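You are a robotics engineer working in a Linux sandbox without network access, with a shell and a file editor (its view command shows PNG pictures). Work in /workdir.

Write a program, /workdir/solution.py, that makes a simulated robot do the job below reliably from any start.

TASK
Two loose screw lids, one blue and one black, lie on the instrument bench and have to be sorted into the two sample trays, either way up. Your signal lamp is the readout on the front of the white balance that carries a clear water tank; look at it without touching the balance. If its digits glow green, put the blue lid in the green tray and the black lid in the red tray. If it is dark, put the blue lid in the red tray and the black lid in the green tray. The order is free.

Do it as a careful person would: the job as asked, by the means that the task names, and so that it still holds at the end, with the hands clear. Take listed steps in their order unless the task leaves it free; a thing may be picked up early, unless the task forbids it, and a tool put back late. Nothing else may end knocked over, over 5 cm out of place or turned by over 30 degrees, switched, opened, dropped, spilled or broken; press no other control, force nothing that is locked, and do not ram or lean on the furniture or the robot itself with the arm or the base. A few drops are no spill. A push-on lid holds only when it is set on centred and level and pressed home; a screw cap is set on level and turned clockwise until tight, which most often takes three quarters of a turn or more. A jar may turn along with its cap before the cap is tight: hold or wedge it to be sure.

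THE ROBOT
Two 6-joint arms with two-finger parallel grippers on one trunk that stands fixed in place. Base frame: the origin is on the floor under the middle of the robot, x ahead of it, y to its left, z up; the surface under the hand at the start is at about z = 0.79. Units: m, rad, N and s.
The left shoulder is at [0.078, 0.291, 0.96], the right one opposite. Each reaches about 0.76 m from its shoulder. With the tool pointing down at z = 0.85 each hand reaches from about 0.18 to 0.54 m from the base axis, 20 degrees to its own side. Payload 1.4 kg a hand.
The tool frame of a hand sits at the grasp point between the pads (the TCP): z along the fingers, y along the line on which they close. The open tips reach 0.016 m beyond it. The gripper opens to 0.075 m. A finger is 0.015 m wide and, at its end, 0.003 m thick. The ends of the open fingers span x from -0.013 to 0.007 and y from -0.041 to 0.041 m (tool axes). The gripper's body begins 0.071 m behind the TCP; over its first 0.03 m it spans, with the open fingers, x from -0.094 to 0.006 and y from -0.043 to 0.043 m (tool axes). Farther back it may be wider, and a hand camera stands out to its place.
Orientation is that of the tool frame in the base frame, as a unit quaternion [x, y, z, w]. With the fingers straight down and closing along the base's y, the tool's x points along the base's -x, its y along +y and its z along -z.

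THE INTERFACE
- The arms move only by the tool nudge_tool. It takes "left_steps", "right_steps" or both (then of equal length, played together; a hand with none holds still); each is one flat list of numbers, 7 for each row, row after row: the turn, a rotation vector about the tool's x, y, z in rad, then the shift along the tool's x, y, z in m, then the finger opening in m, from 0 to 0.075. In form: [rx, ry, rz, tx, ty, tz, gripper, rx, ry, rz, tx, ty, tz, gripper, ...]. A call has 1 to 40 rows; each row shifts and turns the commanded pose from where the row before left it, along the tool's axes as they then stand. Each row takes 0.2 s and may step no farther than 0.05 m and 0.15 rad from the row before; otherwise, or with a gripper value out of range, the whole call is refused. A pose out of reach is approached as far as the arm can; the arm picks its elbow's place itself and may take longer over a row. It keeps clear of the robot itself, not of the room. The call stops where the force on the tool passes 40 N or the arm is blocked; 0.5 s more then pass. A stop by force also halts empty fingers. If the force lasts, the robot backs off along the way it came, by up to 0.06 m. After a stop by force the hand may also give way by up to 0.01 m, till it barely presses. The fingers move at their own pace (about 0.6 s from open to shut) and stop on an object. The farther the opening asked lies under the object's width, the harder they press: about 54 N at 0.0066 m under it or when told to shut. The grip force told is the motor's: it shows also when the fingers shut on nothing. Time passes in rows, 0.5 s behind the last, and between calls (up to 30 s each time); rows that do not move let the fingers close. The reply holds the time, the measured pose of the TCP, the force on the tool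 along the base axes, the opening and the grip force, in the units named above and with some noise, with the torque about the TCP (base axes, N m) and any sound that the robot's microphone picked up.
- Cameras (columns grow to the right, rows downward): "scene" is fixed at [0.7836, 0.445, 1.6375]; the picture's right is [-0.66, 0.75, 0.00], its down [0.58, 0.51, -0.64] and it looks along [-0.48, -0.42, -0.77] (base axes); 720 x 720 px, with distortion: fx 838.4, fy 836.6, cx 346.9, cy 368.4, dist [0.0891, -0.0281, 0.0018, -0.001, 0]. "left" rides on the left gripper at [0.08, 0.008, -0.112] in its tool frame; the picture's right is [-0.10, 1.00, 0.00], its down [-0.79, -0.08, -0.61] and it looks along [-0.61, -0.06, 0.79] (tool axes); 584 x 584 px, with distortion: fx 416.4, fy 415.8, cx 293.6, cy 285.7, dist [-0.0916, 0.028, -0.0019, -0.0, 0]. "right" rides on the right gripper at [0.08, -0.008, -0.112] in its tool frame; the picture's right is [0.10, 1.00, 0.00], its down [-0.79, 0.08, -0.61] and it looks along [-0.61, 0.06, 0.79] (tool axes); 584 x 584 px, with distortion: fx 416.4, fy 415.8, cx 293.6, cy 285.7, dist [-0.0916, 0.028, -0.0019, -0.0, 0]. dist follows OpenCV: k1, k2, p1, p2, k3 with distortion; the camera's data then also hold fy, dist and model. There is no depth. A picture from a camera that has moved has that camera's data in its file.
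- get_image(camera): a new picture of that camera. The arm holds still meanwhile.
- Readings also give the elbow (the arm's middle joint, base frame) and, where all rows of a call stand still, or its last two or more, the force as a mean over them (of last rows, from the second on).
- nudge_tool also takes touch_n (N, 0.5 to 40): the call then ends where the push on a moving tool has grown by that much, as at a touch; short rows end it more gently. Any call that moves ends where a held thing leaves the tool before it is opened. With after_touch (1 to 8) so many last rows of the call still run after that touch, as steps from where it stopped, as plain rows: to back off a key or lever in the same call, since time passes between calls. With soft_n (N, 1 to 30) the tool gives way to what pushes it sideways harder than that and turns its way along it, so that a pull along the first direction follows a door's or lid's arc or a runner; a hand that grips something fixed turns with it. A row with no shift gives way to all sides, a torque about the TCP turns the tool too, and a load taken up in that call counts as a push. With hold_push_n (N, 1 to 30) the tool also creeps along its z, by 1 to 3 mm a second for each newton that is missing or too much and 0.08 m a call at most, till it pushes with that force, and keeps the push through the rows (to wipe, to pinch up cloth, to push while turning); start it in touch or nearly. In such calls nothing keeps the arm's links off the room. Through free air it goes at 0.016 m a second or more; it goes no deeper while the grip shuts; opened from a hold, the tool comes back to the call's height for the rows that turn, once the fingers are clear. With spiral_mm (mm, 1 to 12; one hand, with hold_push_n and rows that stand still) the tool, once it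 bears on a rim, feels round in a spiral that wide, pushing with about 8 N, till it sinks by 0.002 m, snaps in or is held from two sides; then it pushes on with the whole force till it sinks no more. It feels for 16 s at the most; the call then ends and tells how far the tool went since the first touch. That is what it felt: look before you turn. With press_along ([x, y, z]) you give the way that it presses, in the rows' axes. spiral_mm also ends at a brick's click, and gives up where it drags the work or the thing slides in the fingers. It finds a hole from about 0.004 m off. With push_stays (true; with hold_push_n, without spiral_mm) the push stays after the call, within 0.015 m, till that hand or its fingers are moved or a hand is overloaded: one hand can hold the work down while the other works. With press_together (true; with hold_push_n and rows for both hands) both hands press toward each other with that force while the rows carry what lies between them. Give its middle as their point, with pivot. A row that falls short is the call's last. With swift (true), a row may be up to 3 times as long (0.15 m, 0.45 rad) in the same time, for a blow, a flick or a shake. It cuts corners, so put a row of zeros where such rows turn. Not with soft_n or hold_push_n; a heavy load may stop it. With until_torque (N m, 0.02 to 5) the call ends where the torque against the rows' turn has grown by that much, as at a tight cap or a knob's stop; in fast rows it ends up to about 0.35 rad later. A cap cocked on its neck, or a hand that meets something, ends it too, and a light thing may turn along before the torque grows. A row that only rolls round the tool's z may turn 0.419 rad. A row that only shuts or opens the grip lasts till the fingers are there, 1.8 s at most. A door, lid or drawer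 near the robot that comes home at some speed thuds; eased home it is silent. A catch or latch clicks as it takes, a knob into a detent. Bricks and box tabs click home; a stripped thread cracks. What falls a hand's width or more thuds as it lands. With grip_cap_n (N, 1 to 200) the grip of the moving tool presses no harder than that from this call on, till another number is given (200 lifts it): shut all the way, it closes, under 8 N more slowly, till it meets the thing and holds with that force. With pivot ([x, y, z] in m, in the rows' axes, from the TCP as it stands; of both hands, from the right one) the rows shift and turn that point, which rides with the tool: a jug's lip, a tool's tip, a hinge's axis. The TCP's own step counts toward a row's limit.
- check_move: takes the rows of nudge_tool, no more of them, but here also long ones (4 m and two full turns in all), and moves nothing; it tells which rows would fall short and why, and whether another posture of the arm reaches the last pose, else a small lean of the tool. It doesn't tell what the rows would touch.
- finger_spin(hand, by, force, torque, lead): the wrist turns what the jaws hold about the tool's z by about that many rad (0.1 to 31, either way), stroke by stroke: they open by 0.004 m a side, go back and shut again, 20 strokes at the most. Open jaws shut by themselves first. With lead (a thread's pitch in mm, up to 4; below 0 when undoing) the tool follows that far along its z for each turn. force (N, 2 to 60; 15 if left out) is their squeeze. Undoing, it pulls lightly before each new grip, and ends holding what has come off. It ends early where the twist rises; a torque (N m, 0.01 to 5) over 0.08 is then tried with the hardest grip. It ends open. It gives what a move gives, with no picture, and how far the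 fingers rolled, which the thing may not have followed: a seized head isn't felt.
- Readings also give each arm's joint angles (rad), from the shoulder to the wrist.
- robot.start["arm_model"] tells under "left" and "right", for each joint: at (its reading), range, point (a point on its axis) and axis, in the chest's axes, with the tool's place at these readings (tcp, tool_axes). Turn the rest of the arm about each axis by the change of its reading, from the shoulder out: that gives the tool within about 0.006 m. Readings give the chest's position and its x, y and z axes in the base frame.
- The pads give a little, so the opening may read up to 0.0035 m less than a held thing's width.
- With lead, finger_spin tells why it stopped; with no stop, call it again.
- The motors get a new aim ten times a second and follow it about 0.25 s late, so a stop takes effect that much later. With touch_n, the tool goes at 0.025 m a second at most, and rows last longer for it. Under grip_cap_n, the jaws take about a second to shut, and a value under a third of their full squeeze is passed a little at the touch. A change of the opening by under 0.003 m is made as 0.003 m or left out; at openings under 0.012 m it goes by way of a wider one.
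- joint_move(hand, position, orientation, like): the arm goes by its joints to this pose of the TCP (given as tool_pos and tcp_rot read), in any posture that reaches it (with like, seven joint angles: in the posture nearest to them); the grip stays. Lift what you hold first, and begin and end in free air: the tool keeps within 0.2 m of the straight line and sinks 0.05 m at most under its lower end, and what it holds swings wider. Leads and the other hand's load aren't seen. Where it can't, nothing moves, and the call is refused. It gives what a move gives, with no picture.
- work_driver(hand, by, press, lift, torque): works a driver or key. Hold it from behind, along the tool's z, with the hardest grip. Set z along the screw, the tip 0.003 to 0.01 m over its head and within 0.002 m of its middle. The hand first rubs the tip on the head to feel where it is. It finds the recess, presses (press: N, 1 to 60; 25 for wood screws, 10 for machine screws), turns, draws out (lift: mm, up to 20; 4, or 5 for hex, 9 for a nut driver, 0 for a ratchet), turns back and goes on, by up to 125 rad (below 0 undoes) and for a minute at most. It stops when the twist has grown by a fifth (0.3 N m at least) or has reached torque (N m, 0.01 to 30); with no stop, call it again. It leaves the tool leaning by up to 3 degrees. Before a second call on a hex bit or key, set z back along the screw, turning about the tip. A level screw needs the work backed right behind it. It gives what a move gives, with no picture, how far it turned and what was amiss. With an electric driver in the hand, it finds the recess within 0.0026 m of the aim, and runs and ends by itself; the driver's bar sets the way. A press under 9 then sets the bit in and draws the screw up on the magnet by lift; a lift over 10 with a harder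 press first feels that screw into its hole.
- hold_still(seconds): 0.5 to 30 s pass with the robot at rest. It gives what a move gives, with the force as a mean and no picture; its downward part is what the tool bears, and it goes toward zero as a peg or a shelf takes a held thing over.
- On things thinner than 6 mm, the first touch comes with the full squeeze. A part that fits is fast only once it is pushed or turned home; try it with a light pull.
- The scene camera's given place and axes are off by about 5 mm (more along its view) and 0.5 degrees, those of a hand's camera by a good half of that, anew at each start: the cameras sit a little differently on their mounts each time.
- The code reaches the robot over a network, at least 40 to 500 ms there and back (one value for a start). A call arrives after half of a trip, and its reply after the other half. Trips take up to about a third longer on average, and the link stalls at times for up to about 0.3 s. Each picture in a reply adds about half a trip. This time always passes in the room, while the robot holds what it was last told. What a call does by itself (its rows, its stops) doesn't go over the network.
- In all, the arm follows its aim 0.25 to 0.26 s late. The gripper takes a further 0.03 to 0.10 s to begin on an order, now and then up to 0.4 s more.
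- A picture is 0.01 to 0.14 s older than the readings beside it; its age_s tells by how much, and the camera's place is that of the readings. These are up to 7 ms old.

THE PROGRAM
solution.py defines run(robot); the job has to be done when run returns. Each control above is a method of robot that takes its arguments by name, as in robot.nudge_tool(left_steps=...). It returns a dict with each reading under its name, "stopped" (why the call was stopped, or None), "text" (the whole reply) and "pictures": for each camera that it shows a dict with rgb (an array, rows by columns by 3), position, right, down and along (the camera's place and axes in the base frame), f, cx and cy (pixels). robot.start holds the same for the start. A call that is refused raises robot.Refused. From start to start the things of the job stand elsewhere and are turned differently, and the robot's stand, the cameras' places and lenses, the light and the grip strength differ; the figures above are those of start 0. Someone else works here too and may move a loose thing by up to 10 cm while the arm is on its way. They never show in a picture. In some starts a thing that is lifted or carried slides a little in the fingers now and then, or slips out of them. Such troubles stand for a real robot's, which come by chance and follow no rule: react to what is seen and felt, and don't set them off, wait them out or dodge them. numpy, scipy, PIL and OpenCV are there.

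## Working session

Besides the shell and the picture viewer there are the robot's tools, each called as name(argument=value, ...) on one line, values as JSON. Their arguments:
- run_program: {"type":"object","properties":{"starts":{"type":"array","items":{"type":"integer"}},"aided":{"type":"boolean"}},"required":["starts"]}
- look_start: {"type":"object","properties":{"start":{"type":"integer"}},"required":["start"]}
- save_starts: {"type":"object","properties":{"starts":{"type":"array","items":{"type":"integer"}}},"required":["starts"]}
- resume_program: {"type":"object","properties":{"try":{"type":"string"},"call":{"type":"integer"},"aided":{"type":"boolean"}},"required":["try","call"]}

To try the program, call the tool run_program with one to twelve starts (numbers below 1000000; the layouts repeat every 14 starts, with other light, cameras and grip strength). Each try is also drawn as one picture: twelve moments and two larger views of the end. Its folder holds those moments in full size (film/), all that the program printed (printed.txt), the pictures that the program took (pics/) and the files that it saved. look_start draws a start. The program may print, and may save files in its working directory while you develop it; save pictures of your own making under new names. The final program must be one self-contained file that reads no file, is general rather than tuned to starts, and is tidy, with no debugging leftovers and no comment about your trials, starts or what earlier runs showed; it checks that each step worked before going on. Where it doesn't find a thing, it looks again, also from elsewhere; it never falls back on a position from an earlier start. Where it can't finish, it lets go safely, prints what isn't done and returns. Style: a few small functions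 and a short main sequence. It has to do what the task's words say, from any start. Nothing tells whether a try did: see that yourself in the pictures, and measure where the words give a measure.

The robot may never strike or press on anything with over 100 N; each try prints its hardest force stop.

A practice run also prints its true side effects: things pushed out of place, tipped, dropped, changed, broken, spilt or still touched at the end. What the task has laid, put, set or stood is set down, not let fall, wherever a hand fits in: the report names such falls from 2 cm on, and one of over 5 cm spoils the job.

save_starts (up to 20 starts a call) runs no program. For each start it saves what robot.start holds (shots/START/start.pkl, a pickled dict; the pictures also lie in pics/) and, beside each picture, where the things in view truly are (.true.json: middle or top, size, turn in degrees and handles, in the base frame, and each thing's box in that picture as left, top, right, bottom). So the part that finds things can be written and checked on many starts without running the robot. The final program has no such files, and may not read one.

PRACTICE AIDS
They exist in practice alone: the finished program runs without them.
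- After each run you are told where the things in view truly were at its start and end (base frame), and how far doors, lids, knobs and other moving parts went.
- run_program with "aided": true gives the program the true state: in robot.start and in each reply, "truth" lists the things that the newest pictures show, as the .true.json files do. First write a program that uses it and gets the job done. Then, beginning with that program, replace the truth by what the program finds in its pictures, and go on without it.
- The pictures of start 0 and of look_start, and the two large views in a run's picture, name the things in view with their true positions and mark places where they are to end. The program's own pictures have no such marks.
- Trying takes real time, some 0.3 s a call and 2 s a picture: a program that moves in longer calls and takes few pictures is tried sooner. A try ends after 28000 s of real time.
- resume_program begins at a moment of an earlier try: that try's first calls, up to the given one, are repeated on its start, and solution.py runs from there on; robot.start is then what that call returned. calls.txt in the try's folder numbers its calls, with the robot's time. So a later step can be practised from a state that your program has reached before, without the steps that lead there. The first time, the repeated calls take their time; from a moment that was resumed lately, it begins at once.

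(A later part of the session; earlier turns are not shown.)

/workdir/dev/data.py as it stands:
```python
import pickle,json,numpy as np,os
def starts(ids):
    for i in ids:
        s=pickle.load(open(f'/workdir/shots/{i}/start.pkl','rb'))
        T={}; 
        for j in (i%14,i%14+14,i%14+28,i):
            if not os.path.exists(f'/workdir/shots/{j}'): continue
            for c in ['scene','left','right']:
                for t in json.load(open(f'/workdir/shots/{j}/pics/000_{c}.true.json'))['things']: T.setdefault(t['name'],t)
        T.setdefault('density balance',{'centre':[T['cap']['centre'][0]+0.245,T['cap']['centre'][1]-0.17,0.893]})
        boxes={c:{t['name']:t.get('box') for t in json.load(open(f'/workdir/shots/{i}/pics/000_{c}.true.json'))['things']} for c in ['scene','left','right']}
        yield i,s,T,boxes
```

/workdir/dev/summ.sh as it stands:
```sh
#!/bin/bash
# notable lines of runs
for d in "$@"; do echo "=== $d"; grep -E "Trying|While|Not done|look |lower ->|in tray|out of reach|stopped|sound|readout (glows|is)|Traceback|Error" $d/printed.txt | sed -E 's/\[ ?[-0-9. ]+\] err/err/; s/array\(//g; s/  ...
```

run_program(starts=[3,4,6,7,8], aided=true)

```text
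start 3: the program ran to its end; ended at 106 s after 71 calls; force stops 0; side effects: none; picture: runs/007_start3/film.png
truly, at the start (base frame, m): cap middle [0.35, -0.07, 0.803], turned -90.0 degrees; tray pass top [0.602, -0.004, 0.794], turned 9.0 degrees; lid middle [0.34, 0.06, 0.798], turned -90.0 degrees; tray hold top [0.446, 0.196, 0.794], turned -145.0 degrees; sample tray middle [0.446, 0.196, 0.807], turned -145.0 degrees; cleaner bottle middle [0.48, 0.389, 0.874], turned -73.0 degrees; density balance power button middle [0.486, -0.262, 0.839], slid to -0.0 (shut 0.0, open 0.003); density balance zero button middle [0.486, -0.288, 0.839], slid to -0.0 (shut 0.0, open 0.003); density balance enter button middle [0.486, -0.318, 0.839], slid to -0.0 (shut 0.0, open 0.003); water tank middle [0.61, -0.24, 0.897], turned -90.0 degrees; hard rubber durometer lever middle [0.536, 0.48, 1.097], turned to 0.5 degrees (shut 0.0, open 70.0); density balance middle [0.595, -0.24, 0.893], turned -90.0 degrees; sample tray middle [0.602, -0.004, 0.807], turned 9.0 degrees; gauge block middle [0.63, 0.29, 0.795], turned -90.0 degrees; hard rubber durometer middle [0.55, 0.54, 0.955], turned -90.0 degrees
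truly, at the end (base frame, m): cap middle [0.592, -0.001, 0.807], turned -83.0 degrees; tray pass top [0.602, -0.004, 0.794], turned 9.0 degrees; lid middle [0.45, 0.205, 0.802], turned -64.0 degrees; tray hold top [0.449, 0.202, 0.794], turned -145.0 degrees; cleaner bottle middle [0.48, 0.389, 0.874], turned -73.0 degrees; density balance enter button middle [0.486, -0.318, 0.839], slid to -0.0 (shut 0.0, open 0.003); density balance zero button middle [0.486, -0.288, 0.839], slid to -0.0 (shut 0.0, open 0.003); density balance power button middle [0.486, -0.262, 0.839], slid to -0.0 (shut 0.0, open 0.003); sample tray middle [0.449, 0.202, 0.807], turned -145.0 degrees; hard rubber durometer lever middle [0.536, 0.48, 1.097], turned to 0.5 degrees (shut 0.0, open 70.0); hard rubber durometer head middle [0.515, 0.54, 1.13], slid to 0.0003 (shut 0.0, open 0.036); water tank middle [0.61, -0.24, 0.897], turned -90.0 degrees; density balance middle [0.595, -0.24, 0.893], turned -90.0 degrees; hard rubber durometer middle [0.55, 0.54, 0.955], turned -90.0 degrees; sixth instrument bench drawer middle [0.371, -0.265, 0.619], slid to 0.0 (shut 0.0, open 0.36); gauge block middle [0.63, 0.29, 0.795], turned -90.0 degrees
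truly, parts that move: density balance power button slides from 0 (shut) to 3 (open) mm: -0 at the start, -0 to -0 on the way, -0 at the end; density balance zero button slides from 0 (shut) to 3 (open) mm: -0 at the start, -0 to -0 on the way, -0 at the end; density balance enter button slides from 0 (shut) to 3 (open) mm: -0 at the start, -0 to -0 on the way, -0 at the end; hard rubber durometer lever turns from 0 (shut) to 70 (open) degrees: 0.5 at the start, 0.5 to 0.5 on the way, 0.5 at the end; hard rubber durometer head slides from 0 (shut) to 36 (open) mm: 0.3 at the start, 0.3 to 0.3 on the way, 0.3 at the end; sixth instrument bench drawer slides from 0 (shut) to 360 (open) mm: 0 at the start, 0 to 0 on the way, 0 at the end; fifth instrument bench drawer slides from 0 (shut) to 360 (open) mm: 0 at the start, 0 to 0 on the way, 0 at the end
06, 0.0616, 0.8092] lean 15 w 0.075 g 0.1 F [0.6, -1.8, 6.1]  
  lower -> -2.8 mm xy err [1. 1.]
  look left black lid 4 [0.3441 0.0542 0.7918 0.    ] err mm [ 4 -6  2] rel [ -0.  -4. -10.]
  #51 t=80.3 left rows=3 [0.3441, 0.0641, 0.8084] lean 15 w 0.0405 g 21.3 F [1.8, -1.5, 5.7]  
  #52 t=82.4 left rows=6 [0.3373, 0.0672, 0.8723] lean 14 w 0.0405 g 21.5 F [0.0, 0.4, -2.7]  
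  plan left 77 cost 0.01 [0.4442 0.189  0.794 ] yaw 0 lean 15
  #53 t=84.7 left rows=6 [0.436, 0.1869, 0.8856] lean 19 w 0.0405 g 20.9 F [-5.6, 1.4, -1.1]  
  #54 t=85.8 left rows=1 [0.4395, 0.1893, 0.8826] lean 19 w 0.0405 g 20.8 F [-3.3, 0.0, -0.3]  
  look left red tray 10 [0.4473 0.1983 0.7952 0.5319] err mm [1 2 5] rel [  3.  11. -81.]
  plan left 77 cost 0.00 [0.4473 0.1983 0.7992] yaw 0 lean 15
  #56 t=87.8 left rows=1 [0.443, 0.2002, 0.8843] lean 19 w 0.0405 g 21.0 F [-3.7, -0.7, -1.1]  
  look left red tray 2 [0.4475 0.1999 0.7952 0.5541] err mm [1 4 5] rel [ -1.   1. -83.]
  #58 t=90.6 left rows=7 [0.4454, 0.1986, 0.8329] lean 15 w 0.0405 g 21.1 F [-0.4, -0.3, 1.2]  
  #59 t=91.9 left rows=2 [0.445, 0.1993, 0.8282] lean 15 w 0.0405 g 20.9 F [0.4, -0.2, 1.3]  
  #60 t=93.1 left rows=2 [0.4418, 0.2005, 0.8217] lean 15 w 0.0405 g 21.1 F [1.6, -0.9, 2.2]  
  #61 t=94.4 left rows=2 [0.4397, 0.2006, 0.8135] lean 14 w 0.0405 g 20.8 F [-3.0, 1.0, 0.8]  
  #62 t=95.7 left rows=2 [0.4444, 0.1991, 0.8118] lean 15 w 0.0405 g 20.9 F [2.5, 0.2, 1.8]  
  lower -> -4.7 mm xy err [ 2. -0.]
  #63 t=97.4 left rows=3 [0.4461, 0.1984, 0.8123] lean 16 w 0.0554 g 0.1 F [2.1, -0.8, 3.8]  
  #64 t=99.2 left rows=5 [0.442, 0.2003, 0.8703] lean 14 w 0.0554 g 0.1 F [3.6, -0.9, -2.8]  
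  plan left 1 cost 0.75 [0.3892 0.2135 0.84  ] yaw 15 lean 20
  plan right 1 cost 0.00 [0.3668 0.0948 0.84  ] yaw 0 lean 25
  #65 t=100.6 left rows=3 [0.3869, 0.2125, 0.9331] lean 25 w 0.0745 g 0.0 F [5.0, -1.6, 1.9]  
  #66 t=101.7 left rows=1 [0.3838, 0.213, 0.9296] lean 24 w 0.0745 g 0.0 F [3.0, -0.1, 0.6]  
  in tray black lid True [array([1.  , 0.26, 1.  ]), array([0.38, 0.  , 0.  ]), array([0.36, 0.08, 0.28]), array([0.35, 1.  , 1.  ])]
  #68 t=104.5 left rows=6 [0.2814, 0.3015, 1.0151] lean 24 w 0.0384 g 0.1 F [2.0, -1.3, 0.2]  
  note blue lid [ 0.59  -0.008] err mm [-2 -7 -4]; black lid [0.445 0.197] err mm [-5 -8 -4]; green tray [ 0.599 -0.011] err mm [-3 -7  0]; red tray [0.448 0.195] err mm [-1 -7  0]; bottle [0.507 0.443] err mm [27 54  0]
The blue lid is in the green tray.
The black lid is in the red tray.

start 4: the program ran to its end; ended at 86 s after 68 calls; force stops 0; side effects: none; picture: runs/007_start4/film.png
truly, at the start (base frame, m): cap middle [0.35, -0.17, 0.803], turned -90.0 degrees; tray pass top [0.643, -0.047, 0.794], turned -57.0 degrees; lid middle [0.34, -0.04, 0.798], turned -90.0 degrees; tray hold top [0.356, 0.234, 0.794], turned 19.0 degrees; sample tray middle [0.356, 0.234, 0.807], turned 19.0 degrees; density balance power button middle [0.486, -0.362, 0.839], slid to -0.0 (shut 0.0, open 0.003); density balance zero button middle [0.486, -0.388, 0.839], slid to -0.0 (shut 0.0, open 0.003); hard rubber durometer power button middle [0.5, 0.382, 0.837], slid to -0.0 (shut 0.0, open 0.003); hard rubber durometer lever middle [0.536, 0.38, 1.097], turned to 0.5 degrees (shut 0.0, open 70.0); density balance enter button middle [0.486, -0.418, 0.839], slid to -0.0 (shut 0.0, open 0.003); water tank middle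 [0.61, -0.34, 0.897], turned -90.0 degrees; gauge block middle [0.63, 0.19, 0.795], turned -90.0 degrees; cleaner bottle middle [0.628, 0.3, 0.874], turned 9.0 degrees; density balance middle [0.595, -0.34, 0.893], turned -90.0 degrees; hard rubber durometer head middle [0.515, 0.44, 1.13], slid to 0.0003 (shut 0.0, open 0.036); sample tray middle [0.643, -0.047, 0.807], turned -57.0 degrees
truly, at the end (base frame, m): cap middle [0.645, -0.046, 0.807], turned -90.0 degrees; tray pass top [0.645, -0.046, 0.794], turned -57.0 degrees; lid middle [0.359, 0.224, 0.802], turned -68.0 degrees; tray hold top [0.354, 0.228, 0.794], turned 19.0 degrees; sample tray middle [0.354, 0.228, 0.807], turned 19.0 degrees; hard rubber durometer lever middle [0.536, 0.38, 1.097], turned to 0.5 degrees (shut 0.0, open 70.0); density balance power button middle [0.486, -0.362, 0.839], slid to -0.0 (shut 0.0, open 0.003); density balance zero button middle [0.486, -0.388, 0.839], slid to -0.0 (shut 0.0, open 0.003); hard rubber durometer head middle [0.515, 0.44, 1.13], slid to 0.0003 (shut 0.0, open 0.036); hard rubber durometer power button middle [0.5, 0.382, 0.837], slid to -0.0 (shut 0.0, open 0.003); density balance enter button middle [0.486, -0.418, 0.839], slid to -0.0 (shut 0.0, open 0.003); hard rubber durometer middle [0.55, 0.44, 0.955], turned -90.0 degrees; hard rubber durometer zero button middle [0.5, 0.498, 0.838], slid to -0.0 (shut 0.0, open 0.003); water tank middle [0.61, -0.34, 0.897], turned -90.0 degrees; cleaner bottle middle [0.628, 0.3, 0.874], turned 9.0 degrees; density balance middle [0.595, -0.34, 0.893], turned -90.0 degrees
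truly, parts that move: density balance power button slides from 0 (shut) to 3 (open) mm: -0 at the start, -0 to -0 on the way, -0 at the end; density balance zero button slides from 0 (shut) to 3 (open) mm: -0 at the start, -0 to -0 on the way, -0 at the end; hard rubber durometer power button slides from 0 (shut) to 3 (open) mm: -0 at the start, -0 to -0 on the way, -0 at the end; hard rubber durometer lever turns from 0 (shut) to 70 (open) degrees: 0.5 at the start, 0.5 to 0.5 on the way, 0.5 at the end; density balance enter button slides from 0 (shut) to 3 (open) mm: -0 at the start, -0 to -0 on the way, -0 at the end; hard rubber durometer head slides from 0 (shut) to 36 (open) mm: 0.3 at the start, 0.3 to 0.3 on the way, 0.3 at the end; hard rubber durometer zero button slides from 0 (shut) to 3 (open) mm: -0 at the start, -0 to -0 on the way, -0 at the end; fifth instrument bench drawer slides from 0 (shut) to 360 (open) mm: 0 at the start, 0 to 0 on the way, 0 at the end
5 g 0.0 F [0.8, 0.7, 2.2]  
  #46 t=61.0 left rows=2 [0.3344, -0.0288, 0.8081] lean 15 w 0.075 g 0.0 F [0.9, 0.6, 2.4]  
  #47 t=62.0 left rows=2 [0.3343, -0.0291, 0.8076] lean 15 w 0.075 g 0.1 F [-0.1, 1.1, 7.3]  
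  lower -> -2.2 mm xy err [-1. -0.]
  look left black lid 3 [ 0.3382 -0.0358  0.7906  0.    ] err mm [-2  4  1] rel [  1.  -3. -10.]
  #49 t=65.3 left rows=3 [0.3358, -0.0307, 0.8077] lean 15 w 0.0409 g 22.1 F [-0.2, 0.3, 4.7]  
  #50 t=67.1 left rows=6 [0.3333, -0.0256, 0.8631] lean 13 w 0.0409 g 22.7 F [-2.4, 3.7, -2.6]  
  plan left 77 cost 0.19 [0.3564 0.2338 0.794 ] yaw -15 lean 15
  #51 t=69.7 left rows=9 [0.353, 0.2319, 0.8861] lean 19 w 0.0409 g 21.5 F [4.3, -1.3, 0.3]  
  #52 t=70.5 left rows=1 [0.3496, 0.2374, 0.8811] lean 19 w 0.0409 g 22.1 F [-0.9, -1.4, -0.7]  
  look left red tray 7 [0.3501 0.2373 0.7888 0.3996] err mm [-6  3 -1] rel [ -4.   2. -86.]
  #54 t=73.0 left rows=8 [0.3559, 0.2351, 0.828] lean 16 w 0.0409 g 21.6 F [-0.2, 0.1, 2.5]  
  #55 t=74.2 left rows=2 [0.3525, 0.2358, 0.8226] lean 15 w 0.0409 g 22.2 F [0.0, 0.6, 2.5]  
  #56 t=75.2 left rows=2 [0.3518, 0.2361, 0.8172] lean 15 w 0.0409 g 22.1 F [0.4, 0.5, 2.6]  
  #57 t=76.2 left rows=2 [0.3509, 0.2367, 0.8106] lean 14 w 0.0409 g 22.3 F [-1.1, 0.5, 2.9]  
  #58 t=77.2 left rows=2 [0.3522, 0.2361, 0.8092] lean 15 w 0.0409 g 22.7 F [-1.9, 0.7, 6.7]  
  lower -> -2.1 mm xy err [ 0. -0.]
  #59 t=78.6 left rows=3 [0.3535, 0.2361, 0.8091] lean 15 w 0.056 g 0.0 F [0.2, 0.1, 5.4]  
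  #60 t=80.4 left rows=6 [0.3511, 0.2373, 0.8724] lean 14 w 0.056 g 0.0 F [0.6, 0.1, -1.9]  
  plan left 1 cost 1.82 [0.2978 0.2469 0.84  ] yaw 0 lean 20
  plan right 1 cost 0.01 [0.3027 0.1371 0.84  ] yaw 0 lean 25
  #61 t=81.7 left rows=3 [0.2961, 0.2479, 0.9339] lean 25 w 0.075 g 0.1 F [2.4, 0.4, 1.0]  
  #62 t=82.5 left rows=1 [0.2913, 0.2481, 0.929] lean 24 w 0.075 g 0.0 F [2.3, 1.4, 1.1]  
  in tray black lid True [array([1.  , 0.33, 1.  ]), array([0.38, 0.01, 0.31]), array([0.33, 0.  , 0.29]), array([0.31, 1.  , 1.  ])]
  #64 t=84.5 left rows=4 [0.2808, 0.3052, 1.0113] lean 24 w 0.0434 g 0.1 F [-3.9, -0.9, -4.7]  
  #65 t=85.7 left rows=1 [0.2863, 0.3039, 1.0188] lean 25 w 0.0196 g 0.1 F [2.0, 0.0, 1.9]  
  note blue lid [ 0.644 -0.043] err mm [-1  3 -4]; black lid [0.356 0.228] err mm [-3  4 -4]; green tray [ 0.644 -0.043] err mm [-1  3  0]; red tray [0.354 0.227] err mm [ 0 -1  0]; bottle [0.624 0.306] err mm [-4  6  0]
The blue lid is in the green tray.
The black lid is in the red tray.

start 6: the program ran to its end; ended at 110 s after 84 calls; force stops 0; side effects: none; picture: runs/007_start6/film.png
truly, at the start (base frame, m): cap middle [0.45, -0.07, 0.803], turned -90.0 degrees; tray pass top [0.663, -0.012, 0.794], turned 128.0 degrees; lid middle [0.44, 0.06, 0.798], turned -90.0 degrees; tray hold top [0.467, 0.277, 0.794], turned -116.0 degrees; density balance enter button middle [0.586, -0.318, 0.839], slid to -0.0 (shut 0.0, open 0.003); sample tray middle [0.467, 0.277, 0.807], turned -116.0 degrees; density balance zero button middle [0.586, -0.288, 0.839], slid to -0.0 (shut 0.0, open 0.003); density balance power button middle [0.586, -0.262, 0.839], slid to -0.0 (shut 0.0, open 0.003); sixth instrument bench drawer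 middle [0.471, -0.265, 0.619], slid to 0.0 (shut 0.0, open 0.36)
truly, at the end (base frame, m): cap middle [0.649, -0.021, 0.807], turned -97.0 degrees; tray pass top [0.667, -0.01, 0.794], turned 128.0 degrees; lid middle [0.469, 0.286, 0.802], turned -60.0 degrees; tray hold top [0.471, 0.283, 0.794], turned -116.0 degrees; sample tray middle [0.471, 0.283, 0.807], turned -116.0 degrees; density balance enter button middle [0.586, -0.318, 0.839], slid to -0.0 (shut 0.0, open 0.003); density balance zero button middle [0.586, -0.288, 0.839], slid to -0.0 (shut 0.0, open 0.003); density balance power button middle [0.586, -0.262, 0.839], slid to -0.0 (shut 0.0, open 0.003); hard rubber durometer power button middle [0.6, 0.482, 0.837], slid to -0.0 (shut 0.0, open 0.003); cleaner bottle middle [0.655, 0.358, 0.874], turned -88.0 degrees; hard rubber durometer head middle [0.615, 0.54, 1.13], slid to 0.0003 (shut 0.0, open 0.036); sixth instrument bench drawer middle [0.471, -0.265, 0.619], slid to 0.0 (shut 0.0, open 0.36)
truly, parts that move: density balance enter button slides from 0 (shut) to 3 (open) mm: -0 at the start, -0 to -0 on the way, -0 at the end; density balance zero button slides from 0 (shut) to 3 (open) mm: -0 at the start, -0 to -0 on the way, -0 at the end; density balance power button slides from 0 (shut) to 3 (open) mm: -0 at the start, -0 to -0 on the way, -0 at the end; sixth instrument bench drawer slides from 0 (shut) to 360 (open) mm: 0 at the start, 0 to 0 on the way, 0 at the end; hard rubber durometer power button slides from 0 (shut) to 3 (open) mm: -0 at the start, -0 to -0 on the way, -0 at the end; hard rubber durometer head slides from 0 (shut) to 36 (open) mm: 0.3 at the start, 0.3 to 0.3 on the way, 0.3 at the end; hard rubber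 durometer lever turns from 0 (shut) to 70 (open) degrees: 0.5 at the start, 0.5 to 0.5 on the way, 0.5 at the end; fifth instrument bench drawer slides from 0 (shut) to 360 (open) mm: 0 at the start, 0 to 0 on the way, 0 at the end
w 0.0749 g 0.1 F [3.4, -4.4, 4.1]  
  #63 t=84.9 left rows=2 [0.4351, 0.0665, 0.8063] lean 15 w 0.0748 g 0.0 F [-3.3, 0.8, 7.0]  
  lower -> 4.4 mm xy err [ 0. -0.]
  look left black lid 6 [0.4429 0.0594 0.7804 0.    ] err mm [  3  -1 -10] rel [  4.  -4. -19.]
  #65 t=88.1 left rows=3 [0.4385, 0.0699, 0.8056] lean 16 w 0.0409 g 23.7 F [-0.9, 1.1, 6.6]  
  #66 t=90.0 left rows=6 [0.4317, 0.0716, 0.8615] lean 13 w 0.0409 g 23.9 F [-2.7, 1.2, -3.8]  
  plan left 77 cost 0.00 [0.4684 0.2669 0.794 ] yaw 0 lean 15
  #67 t=92.2 left rows=7 [0.464, 0.2651, 0.8831] lean 19 w 0.0409 g 23.9 F [2.4, -0.3, -0.6]  
  look left red tray 15 [0.4635 0.2814 0.7827 1.1142] err mm [-4  4 -7] rel [ -6.  17. -94.]
  plan left 77 cost 0.00 [0.4635 0.2814 0.7867] yaw 0 lean 15
  #69 t=93.6 left rows=1 [0.4584, 0.282, 0.8748] lean 19 w 0.0409 g 23.7 F [6.3, -0.9, 0.1]  
  look left red tray 1 [0.4626 0.281  0.782  1.0617] err mm [-4  4 -8] rel [ -1.  -1. -86.]
  #71 t=96.3 left rows=8 [0.4601, 0.2827, 0.8221] lean 16 w 0.0409 g 24.1 F [-0.2, -0.2, 1.6]  
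  #72 t=97.3 left rows=2 [0.4587, 0.2811, 0.8164] lean 15 w 0.0409 g 23.8 F [-7.7, 1.7, 0.8]  
  #73 t=98.4 left rows=2 [0.4585, 0.2828, 0.8101] lean 15 w 0.0409 g 24.1 F [-7.2, -0.2, 1.2]  
  #74 t=99.5 left rows=2 [0.4579, 0.281, 0.8088] lean 15 w 0.0409 g 24.0 F [-3.3, 0.3, 3.2]  
  #75 t=100.5 left rows=2 [0.4582, 0.2813, 0.8084] lean 15 w 0.0409 g 24.0 F [-4.7, -0.1, 6.8]  
  lower -> 4.4 mm xy err [-0. -0.]
  #76 t=102.0 left rows=3 [0.4612, 0.2801, 0.8089] lean 16 w 0.0559 g 0.0 F [-3.7, 0.9, 6.8]  
  #77 t=103.9 left rows=6 [0.4566, 0.2801, 0.8639] lean 14 w 0.0559 g 0.0 F [-1.1, 0.5, -3.2]  
  plan left 1 cost 0.32 [0.4035 0.2842 0.84  ] yaw 15 lean 25
  plan right 1 cost 0.00 [0.3451 0.1108 0.84  ] yaw 0 lean 25
  #78 t=105.3 left rows=4 [0.4023, 0.2814, 0.9322] lean 30 w 0.0749 g 0.0 F [5.0, 0.0, 2.1]  
  #79 t=106.2 left rows=1 [0.3954, 0.2834, 0.9269] lean 29 w 0.0749 g 0.1 F [0.0, 0.2, -1.1]  
  in tray black lid True [array([1.  , 0.35, 1.  ]), array([0.36, 0.  , 0.24]), array([0.34, 0.  , 0.28]), array([0.34, 0.04, 0.34])]
  #81 t=109.1 left rows=7 [0.2837, 0.3041, 1.0169] lean 25 w 0.0153 g 0.0 F [1.7, 0.9, 0.7]  
  note blue lid [ 0.654 -0.039] err mm [  5 -18  -4]; black lid [0.471 0.275] err mm [  2 -11  -4]; green tray [ 0.671 -0.025] err mm [  4 -15   0]; red tray [0.473 0.273] err mm [  2 -10   0]; bottle [0.659 0.346] err mm [  4 -12   0]
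The blue lid is in the green tray.
The black lid is in the red tray.

start 7: the program ran to its end; ended at 501 s after 394 calls; force stops 0; side effects: tray pass was pushed out of place; picture: runs/007_start7/film.png
truly, at the start (base frame, m): cap middle [0.4, -0.12, 0.803], turned -90.0 degrees; tray pass top [0.608, -0.078, 0.794], turned -16.0 degrees; lid middle [0.39, 0.01, 0.798], turned -90.0 degrees; tray hold top [0.5, 0.156, 0.794], turned -116.0 degrees; sample tray middle [0.5, 0.156, 0.807], turned -116.0 degrees; density balance enter button middle [0.536, -0.368, 0.839], slid to -0.0 (shut 0.0, open 0.003); density balance zero button middle [0.536, -0.338, 0.839], slid to -0.0 (shut 0.0, open 0.003); density balance power button middle [0.536, -0.312, 0.839], slid to -0.0 (shut 0.0, open 0.003); fifth instrument bench drawer middle [0.421, 0.095, 0.619], slid to 0.0 (shut 0.0, open 0.36); cleaner bottle middle [0.61, 0.352, 0.874], turned -8.0 degrees; hard rubber durometer power button middle [0.55, 0.432, 0.837], slid to -0.0 (shut 0.0, open 0.003); sample tray middle [0.608, -0.078, 0.807], turned -16.0 degrees; sixth instrument bench drawer middle [0.421, -0.315, 0.619], slid to 0.0 (shut 0.0, open 0.36); hard rubber durometer lever middle [0.586, 0.43, 1.097], turned to 0.5 degrees (shut 0.0, open 70.0); gauge block middle [0.68, 0.24, 0.795], turned -90.0 degrees; water tank middle [0.66, -0.29, 0.897], turned -90.0 degrees
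truly, at the end (base frame, m): cap middle [0.657, -0.039, 0.807], turned -69.0 degrees; tray pass top [0.655, -0.055, 0.794], turned -26.0 degrees; lid middle [0.502, 0.163, 0.802], turned -67.0 degrees; tray hold top [0.502, 0.162, 0.794], turned -116.0 degrees; density balance power button middle [0.536, -0.312, 0.839], slid to -0.0 (shut 0.0, open 0.003); density balance zero button middle [0.536, -0.338, 0.839], slid to -0.0 (shut 0.0, open 0.003); density balance enter button middle [0.536, -0.368, 0.839], slid to -0.0 (shut 0.0, open 0.003); hard rubber durometer lever middle [0.586, 0.43, 1.097], turned to 0.5 degrees (shut 0.0, open 70.0); sample tray middle [0.502, 0.162, 0.807], turned -116.0 degrees; hard rubber durometer power button middle [0.55, 0.432, 0.837], slid to -0.0 (shut 0.0, open 0.003); hard rubber durometer head middle [0.565, 0.49, 1.13], slid to 0.0003 (shut 0.0, open 0.036); cleaner bottle middle [0.61, 0.352, 0.874], turned -8.0 degrees; water tank middle [0.66, -0.29, 0.897], turned -90.0 degrees; hard rubber durometer middle [0.6, 0.49, 0.955], turned -90.0 degrees; hard rubber durometer zero button middle [0.55, 0.548, 0.838], slid to -0.0 (shut 0.0, open 0.003); density balance middle [0.645, -0.29, 0.893], turned -90.0 degrees
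truly, parts that move: density balance enter button slides from 0 (shut) to 3 (open) mm: -0 at the start, -0 to -0 on the way, -0 at the end; density balance zero button slides from 0 (shut) to 3 (open) mm: -0 at the start, -0 to -0 on the way, -0 at the end; density balance power button slides from 0 (shut) to 3 (open) mm: -0 at the start, -0 to -0 on the way, -0 at the end; fifth instrument bench drawer slides from 0 (shut) to 360 (open) mm: 0 at the start, 0 to 0 on the way, 0 at the end; hard rubber durometer power button slides from 0 (shut) to 3 (open) mm: -0 at the start, -0 to -0 on the way, -0 at the end; sixth instrument bench drawer slides from 0 (shut) to 360 (open) mm: 0 at the start, 0 to 0 on the way, 0 at the end; hard rubber durometer lever turns from 0 (shut) to 70 (open) degrees: 0.5 at the start, 0.5 to 0.5 on the way, 0.5 at the end; hard rubber durometer head slides from 0 (shut) to 36 (open) mm: 0.3 at the start, 0.3 to 0.3 on the way, 0.3 at the end
[4.1, 1.0, -1.4]  ['right hand out of reach, approached as far as the arm can: row 2 (row 2: the arm is stretched; short by 0.013 m and 0.0 rad)']
  #376 t=476.0 right rows=17 [0.2858, -0.3021, 1.0217] lean 25 w 0.0 g 8.4 F [0.5, 1.7, -0.1]  
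  note blue lid [ 0.658 -0.043] err mm [ 2 -4 -4]; black lid [0.506 0.164] err mm [ 4  1 -4]; green tray [ 0.654 -0.061] err mm [ 0 -5  0]; red tray [0.505 0.161] err mm [ 3 -1  0]; bottle [0.616 0.355] err mm [6 3 0]
  plan left 1 cost 0.16 [0.4936 0.0511 0.84  ] yaw 0 lean 25
  plan right 1 cost 0.00 [ 0.5194 -0.1027  0.84  ] yaw 0 lean 25
  #380 t=483.6 right rows=11 [0.5102, -0.103, 0.9309] lean 30 w 0.075 g 0.1 F [-7.7, -5.6, -2.2]  
  #381 t=484.5 right rows=1 [0.513, -0.1045, 0.9278] lean 29 w 0.075 g 0.1 F [-6.2, -2.7, -1.7]  
  in tray blue lid False [array([0.64, 0.  , 0.43])]
  plan left 77 cost 7.36 [ 0.6271 -0.0477  0.794 ] yaw 15 lean 45
  plan left 1 cost 24.31 [ 0.6579 -0.0432  0.79  ] yaw 0 lean 50
  plan right 77 cost 2.40 [ 0.6584 -0.052   0.794 ] yaw 0 lean 40
  plan right 1 cost 5.38 [ 0.6579 -0.0432  0.79  ] yaw 15 lean 45
  plan right 1 cost 5.38 [ 0.6579 -0.0432  0.79  ] yaw 15 lean 45
  #383 t=487.0 right rows=6 [0.6526, -0.0492, 0.8787] lean 49 w 0.075 g 0.1 F [-14.1, -3.8, -0.7]  
  look right blue lid 11 [ 0.6537 -0.0332  0.8052  0.    ] err mm [-2  6 11] rel [ -5.  11. -71.]
  #385 t=488.2 right rows=1 [0.6507, -0.0418, 0.8671] lean 46 w 0.075 g 0.1 F [-0.6, -1.8, 0.0]  
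  look right blue lid 3 [ 0.6528 -0.0306  0.8049  0.    ] err mm [-3  8 11] rel [ -4.   6. -59.]
  #387 t=490.3 right rows=5 [0.6472, -0.0351, 0.838] lean 45 w 0.075 g 0.2 F [1.7, 0.0, 1.6]  
  #388 t=491.4 right rows=2 [0.6456, -0.0354, 0.829] lean 45 w 0.075 g 0.1 F [8.2, 2.6, 0.4]  
  #389 t=492.5 right rows=2 [0.6457, -0.0351, 0.8215] lean 45 w 0.075 g 0.0 F [2.1, 0.1, 0.7]  
  #390 t=493.6 right rows=2 [0.6474, -0.0347, 0.8194] lean 45 w 0.075 g 0.1 F [-2.1, -1.4, 1.7]  
  #391 t=494.7 right rows=2 [0.6487, -0.0336, 0.8189] lean 46 w 0.075 g 0.0 F [2.5, 1.6, 0.6]  
  lower -> -2.3 mm xy err [2. 2.]
  look right blue lid None [ 0.6528 -0.0306  0.8049  0.    ] err mm [-4  8 11] rel [ -2.  -2. -11.]
Trying again: the blue lid is not where it was seen
  #393 t=496.8 right rows=5 [0.646, -0.0353, 0.8672] lean 44 w 0.075 g 0.0 F [0.2, -0.1, -1.0]  
Not done: the blue lid is not in the green tray.
The black lid is in the red tray.
  #394 t=500.7 right rows=16 [0.2864, -0.3024, 1.0185] lean 25 w 0.0 g 8.0 F [3.9, 0.8, 2.0]

start 8: the program ran to its end; ended at 84 s after 73 calls; force stops 0; side effects: none; picture: runs/007_start8/film.png
truly, at the start (base frame, m): cap middle [0.4, -0.12, 0.803], turned -90.0 degrees; tray pass top [0.663, -0.03, 0.794], turned 156.0 degrees; lid middle [0.39, 0.01, 0.798], turned -90.0 degrees; tray hold top [0.41, 0.182, 0.794], turned 94.0 degrees; sample tray middle [0.41, 0.182, 0.807], turned 94.0 degrees; cleaner bottle middle [0.577, 0.236, 0.874], turned 46.0 degrees; density balance power button middle [0.536, -0.312, 0.839], slid to -0.0 (shut 0.0, open 0.003); density balance zero button middle [0.536, -0.338, 0.839], slid to -0.0 (shut 0.0, open 0.003); density balance enter button middle [0.536, -0.368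, 0.839], slid to -0.0 (shut 0.0, open 0.003); fifth instrument bench drawer middle [0.421, 0.095, 0.619], slid to 0.0 (shut 0.0, open 0.36); water tank middle [0.66, -0.29, 0.897], turned -90.0 degrees; hard rubber durometer power button middle [0.55, 0.432, 0.837], slid to -0.0 (shut 0.0, open 0.003); hard rubber durometer lever middle [0.586, 0.43, 1.097], turned to 0.5 degrees (shut 0.0, open 70.0); density balance middle [0.645, -0.29, 0.893], turned -90.0 degrees; sample tray middle [0.663, -0.03, 0.807], turned 156.0 degrees; sixth instrument bench drawer middle [0.421, -0.315, 0.619], slid to 0.0 (shut 0.0, open 0.36)
truly, at the end (base frame, m): cap middle [0.661, -0.016, 0.807], turned -91.0 degrees; tray pass top [0.664, -0.029, 0.794], turned 156.0 degrees; lid middle [0.419, 0.192, 0.802], turned -65.0 degrees; tray hold top [0.416, 0.187, 0.794], turned 94.0 degrees; sample tray middle [0.416, 0.187, 0.807], turned 94.0 degrees; density balance power button middle [0.536, -0.312, 0.839], slid to -0.0 (shut 0.0, open 0.003); density balance zero button middle [0.536, -0.338, 0.839], slid to -0.0 (shut 0.0, open 0.003); density balance enter button middle [0.536, -0.368, 0.839], slid to -0.0 (shut 0.0, open 0.003); hard rubber durometer lever middle [0.586, 0.43, 1.097], turned to 0.5 degrees (shut 0.0, open 70.0); cleaner bottle middle [0.577, 0.236, 0.874], turned 46.0 degrees; hard rubber durometer power button middle [0.55, 0.432, 0.837], slid to -0.0 (shut 0.0, open 0.003); hard rubber durometer head middle [0.565, 0.49, 1.13], slid to 0.0003 (shut 0.0, open 0.036); hard rubber durometer middle [0.6, 0.49, 0.955], turned -90.0 degrees; water tank middle [0.66, -0.29, 0.897], turned -90.0 degrees; sixth instrument bench drawer middle [0.421, -0.315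, 0.619], slid to 0.0 (shut 0.0, open 0.36); density balance middle [0.645, -0.29, 0.893], turned -90.0 degrees
truly, parts that move: density balance power button slides from 0 (shut) to 3 (open) mm: -0 at the start, -0 to -0 on the way, -0 at the end; density balance zero button slides from 0 (shut) to 3 (open) mm: -0 at the start, -0 to -0 on the way, -0 at the end; density balance enter button slides from 0 (shut) to 3 (open) mm: -0 at the start, -0 to -0 on the way, -0 at the end; fifth instrument bench drawer slides from 0 (shut) to 360 (open) mm: 0 at the start, 0 to 0 on the way, 0 at the end; hard rubber durometer power button slides from 0 (shut) to 3 (open) mm: -0 at the start, -0 to -0 on the way, -0 at the end; hard rubber durometer lever turns from 0 (shut) to 70 (open) degrees: 0.5 at the start, 0.5 to 0.5 on the way, 0.5 at the end; sixth instrument bench drawer slides from 0 (shut) to 360 (open) mm: 0 at the start, 0 to 0 on the way, 0 at the end; hard rubber durometer head slides from 0 (shut) to 36 (open) mm: 0.3 at the start, 0.3 to 0.3 on the way, 0.3 at the end
62.1 left rows=2 [0.3938, 0.016, 0.8086] lean 20 w 0.0745 g 0.1 F [-2.5, 1.6, 6.9]  
  lower -> 4.3 mm xy err [0. 0.]
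  look left black lid 5 [0.3993 0.0079 0.7844 0.    ] err mm [ 9 -2 -6] rel [  1.  -5. -18.]
  #53 t=64.8 left rows=3 [0.3975, 0.0179, 0.8077] lean 20 w 0.0405 g 24.1 F [-2.5, 2.2, 5.0]  
  #54 t=66.6 left rows=6 [0.3916, 0.0218, 0.8624] lean 18 w 0.0405 g 23.4 F [1.0, -2.3, -3.8]  
  plan left 77 cost 0.00 [0.4141 0.1779 0.794 ] yaw 0 lean 20
  #55 t=68.5 left rows=6 [0.4097, 0.1788, 0.8833] lean 24 w 0.0405 g 23.5 F [5.5, -2.8, -0.7]  
  look left red tray 12 [0.4169 0.1893 0.7857 1.6321] err mm [ 7  7 -4] rel [  2.  13. -92.]
  plan left 77 cost 0.04 [0.4169 0.1893 0.7897] yaw 0 lean 25
  #57 t=69.7 left rows=1 [0.4101, 0.1898, 0.8778] lean 29 w 0.0405 g 24.2 F [4.8, -1.2, 0.4]  
  look left red tray 5 [0.4215 0.189  0.7826 1.6128] err mm [12  7 -7] rel [  5.   1. -90.]
  #59 t=72.0 left rows=8 [0.4141, 0.1904, 0.8253] lean 26 w 0.0405 g 23.7 F [1.8, -1.0, 0.4]  
  #60 t=73.0 left rows=2 [0.4113, 0.1914, 0.8193] lean 25 w 0.0405 g 24.1 F [-3.2, -0.6, 1.3]  
  #61 t=74.0 left rows=2 [0.4123, 0.1906, 0.8149] lean 25 w 0.0405 g 23.8 F [0.5, 0.5, 2.4]  
  #62 t=74.9 left rows=2 [0.4117, 0.1914, 0.8107] lean 25 w 0.0405 g 23.5 F [1.3, -1.2, 4.3]  
  #63 t=75.9 left rows=2 [0.4117, 0.191, 0.8104] lean 25 w 0.0405 g 23.6 F [-4.4, 1.5, 7.6]  
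  #64 t=76.8 left rows=2 [0.4124, 0.1899, 0.8092] lean 25 w 0.0405 g 24.2 F [-3.9, 1.2, 9.5]  
  lower -> 2.1 mm xy err [ 1. -1.]
  #65 t=78.2 left rows=3 [0.4173, 0.1879, 0.8092] lean 26 w 0.0554 g 0.1 F [-3.5, 1.5, 10.2]  
  #66 t=80.0 left rows=6 [0.4099, 0.1909, 0.8628] lean 23 w 0.0554 g 0.0 F [1.8, -0.7, -2.9]  
  plan left 1 cost 0.21 [0.3596 0.2071 0.84  ] yaw -15 lean 30
  plan right 1 cost 0.01 [0.3546 0.104  0.84  ] yaw 0 lean 25
  #67 t=81.1 left rows=3 [0.3595, 0.2114, 0.9343] lean 35 w 0.0745 g 0.0 F [3.0, -2.0, 1.2]  
  #68 t=81.9 left rows=1 [0.3511, 0.2124, 0.9254] lean 34 w 0.0745 g 0.0 F [2.0, -2.2, -0.1]  
  in tray black lid True [array([1.  , 0.39, 1.  ]), array([0.51, 0.  , 0.14]), array([0.4, 1. , 1. ])]
  #70 t=83.7 left rows=5 [0.2845, 0.3042, 1.0133] lean 25 w 0.0345 g 0.0 F [-1.2, -2.3, -5.4]  
  note blue lid [ 0.665 -0.024] err mm [ 4 -8 -4]; black lid [0.42  0.186] err mm [ 1 -6 -4]; green tray [ 0.669 -0.037] err mm [ 5 -8  0]; red tray [0.42  0.183] err mm [ 4 -4  0]; bottle [0.579 0.232] err mm [ 2 -4  0]
The blue lid is in the green tray.
The black lid is in the red tray.
```

```bash
cd /workdir; dev/summ.sh runs/007_start7 | head -70; python dev/clear.py runs/007_start*; ls runs/007_start7/pics | grep png | head -40 | tr '\n' ' '
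```

```text
=== runs/007_start7
The readout glows.
 look right blue lid 21 err mm [-3 10 8] rel [-17. 2. -75.]
 look right blue lid 1 err mm [-4 9 9] rel [ -1. -1. -81.]
 look right blue lid 1 err mm [-4 8 8] rel [ -0. -1. -59.]
 lower -> -3.4 mm xy err [-1. -0.]
 look right blue lid 1 err mm [-3 7 6] rel [ 2. -1. -11.]
 look right green tray 18 err mm [ 4 12 8] rel [ 10. 7. -80.]
 look right green tray 6 err mm [-2 10 9] rel [ 1. -16. -84.]
 lower -> -1.5 mm xy err [3. 1.]
 in tray blue lid False [[0.71, 0. , 0.44])]
 in tray blue lid False [[0.7 , 0. , 0.56])]
 look right blue lid 9 err mm [1 7 8] rel [ -4. 7. -70.]
 #51 t=66.6 right rows=1 [0.6027, -0.0501, 0.8625] lean 30 w 0.0747 g 0.0 F [1.5, -0.9, -0.1] OUT OF REACH 0.013 m and 0.017 ra"]
 look right blue lid 7 err mm [ 6 11 11] rel [ 7. 4. -52.]
 #54 t=69.5 right rows=2 [0.608, -0.0469, 0.833] lean 30 w 0.0747 g 0.1 F [-4.4, -1.8, 0.4] ['right hand out of reach, approached 
 lower -> -12.1 mm xy err [-5. -2.]
 look right blue lid 6 err mm [ 1 8 -6] rel [ 0. -0. -16.]
 #60 t=76.8 right rows=5 [0.6096, -0.0456, 0.8312] lean 30 w 0.0462 g 20.5 F [-0.9, -0.9, -0.1] ['right hand out of reach, approac
 look right green tray 17 err mm [ 3 15 8] rel [ 14. 4. -83.]
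 look right green tray 8 err mm [-3 9 9] rel [ 3. -20. -85.]
 look right green tray 2 err mm [-1 8 8] rel [ 7. -16. -86.]
 lower -> -1.8 mm xy err [2. 0.]
 in tray blue lid False [[0.66, 0. , 0.39])]
 in tray blue lid False [[0.8 , 0. , 0.67])]
 look right blue lid 13 err mm [-1 9 9] rel [ 1. 14. -70.]
 look right blue lid 1 err mm [-2 9 8] rel [ -6. 1. -59.]
 lower -> -1.3 mm xy err [4. 2.]
 look right blue lid 3 err mm [-1 7 7] rel [ -1. -4. -12.]
 look right green tray 18 err mm [ 5 12 9] rel [ 19. -2. -82.]
 look right green tray 7 err mm [-1 9 8] rel [ -0. -15. -87.]
 lower -> -2.3 mm xy err [5. 1.]
 in tray blue lid False [[0.76, 0. , 0.43])]
 in tray blue lid False [[0.75, 0. , 0.49])]
 look right blue lid 10 err mm [-1 6 9] rel [ -2. 8. -74.]
 look right blue lid 3 err mm [-2 9 9] rel [ -3. 6. -56.]
 lower -> -2.1 mm xy err [1. 1.]
 look right blue lid 2 err mm [-1 7 8] rel [ 0. -3. -11.]
 look right green tray 22 err mm [ 5 16 9] rel [ 14. 8. -74.]
 look right green tray 9 err mm [-1 10 8] rel [ 1. -20. -87.]
 look right green tray 2 err mm [ 0 11 9] rel [ 6. -10. -95.]
 lower -> -2.4 mm xy err [2. 0.]
 in tray blue lid False [[0.79, 0. , 0.51])]
 in tray blue lid False [[0.67, 0. , 0.31])]
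 look right blue lid 11 err mm [0 7 8] rel [ -1. 8. -74.]
 look right blue lid 5 err mm [ 4 11 9] rel [ 7. 2. -53.]
 lower -> -1.7 mm xy err [2. 2.]
 look right blue lid 5 err mm [-1 8 9] rel [ -6. -5. -11.]
 lower -> -2.1 mm xy err [-0. -0.]
 look right blue lid 2 err mm [-1 5 9] rel [ 1. -2. -10.]
 #172 t=216.5 right rows=5 [0.5997, -0.0534, 0.8868] lean 31 w 0.0457 g 20.7 F [-7.5, -3.9, -0.9] OUT OF REACH 0.005 m and 0.0 rad
 look right green tray 19 err mm [ 4 14 9] rel [ 16. 6. -77.]
 look right green tray 6 err mm [-1 10 9] rel [ 0. -17. -86.]
 lower -> -0.9 mm xy err [3. 1.]
 in tray blue lid False [[0.74, 0. , 0.41])]
 in tray blue lid False [[0.73, 0. , 0.38])]
 look right blue lid 11 err mm [0 7 9] rel [ -5. 10. -73.]
 look right blue lid 2 err mm [-1 10 8] rel [ -2. -0. -62.]
 lower -> -0.9 mm xy err [1. 0.]
 look right blue lid 4 err mm [ 2 10 6] rel [ 3. 1. -14.]
 look right green tray 20 err mm [ 4 15 9] rel [ 14. 4. -82.]
 look right green tray 7 err mm [-1 10 8] rel [ 1. -17. -87.]
 lower -> -2.1 mm xy err [3. 1.]
 in tray blue lid False [[0.69, 0. , 0.35])]
 in tray blue lid False [[0.75, 0. , 0.41])]
 look right blue lid 10 err mm [-1 6 9] rel [ -1. 8. -71.]
 look right blue lid 3 err mm [-1 10 10] rel [ -1. 7. -58.]
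 lower -> -3.8 mm xy err [2. 1.]
 look right blue lid 3 err mm [-1 6 8] rel [ -3. -4. -11.]
 look right green tray 20 err mm [ 3 16 9] rel [ 17. 5. -77.]
runs/007_start3 balance/hand 66(#21l) tank/hand 75(#21l)
runs/007_start4 balance/hand 74(#20r) tank/hand 74(#34r)
runs/007_start6 balance/hand 38(#36r) tank/hand 49(#40r) bottle/hand 78(#75l)
runs/007_start7 balance/hand 28(#106r) tank/hand 37(#376r) tank/fore 52(#391r)
runs/007_start8 balance/hand 65(#24r) tank/hand 69(#22r) tank/fore 74(#22r) bottle/hand 55(#67l)
000_left.png 000_right.png 000_scene.png 003_scene.png 004_right.png 005_left.png 006_scene.png 007_right.png 008_left.png 011_right.png 014_right.png 017_right.png 024_right.png 030_right.png 033_right.png 045_right.png 048_scene.png 049_right.png 050_left.png 054_right.png 056_right.png 061_right.png 068_right.png 075_right.png 078_right.png 080_right.png 092_right.png 095_scene.png 096_right.png 097_left.png 101_right.png 103_right.png 105_right.png 112_right.png 117_right.png 120_right.png 132_right.png 134_scene.png 135_right.png 136_left.png 
```

```bash
cd /workdir; python - <<'E'
import cv2,numpy as np
d='runs/007_start7/pics/'
ims=[cv2.imread(d+n+'.png') for n in('033_right','045_right','054_right','056_right','061_right')]
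s=cv2.imread(d+'048_scene.png'); ims.append(cv2.resize(s[400:700,60:360],(584,584)))
ims=[cv2.resize(i,(440,440),interpolation=cv2.INTER_AREA) for i in ims]
cv2.imwrite('/tmp/a.png',np.vstack([np.hstack(ims[:3]),np.hstack(ims[3:])]))
E
```

```text
(no output)
```

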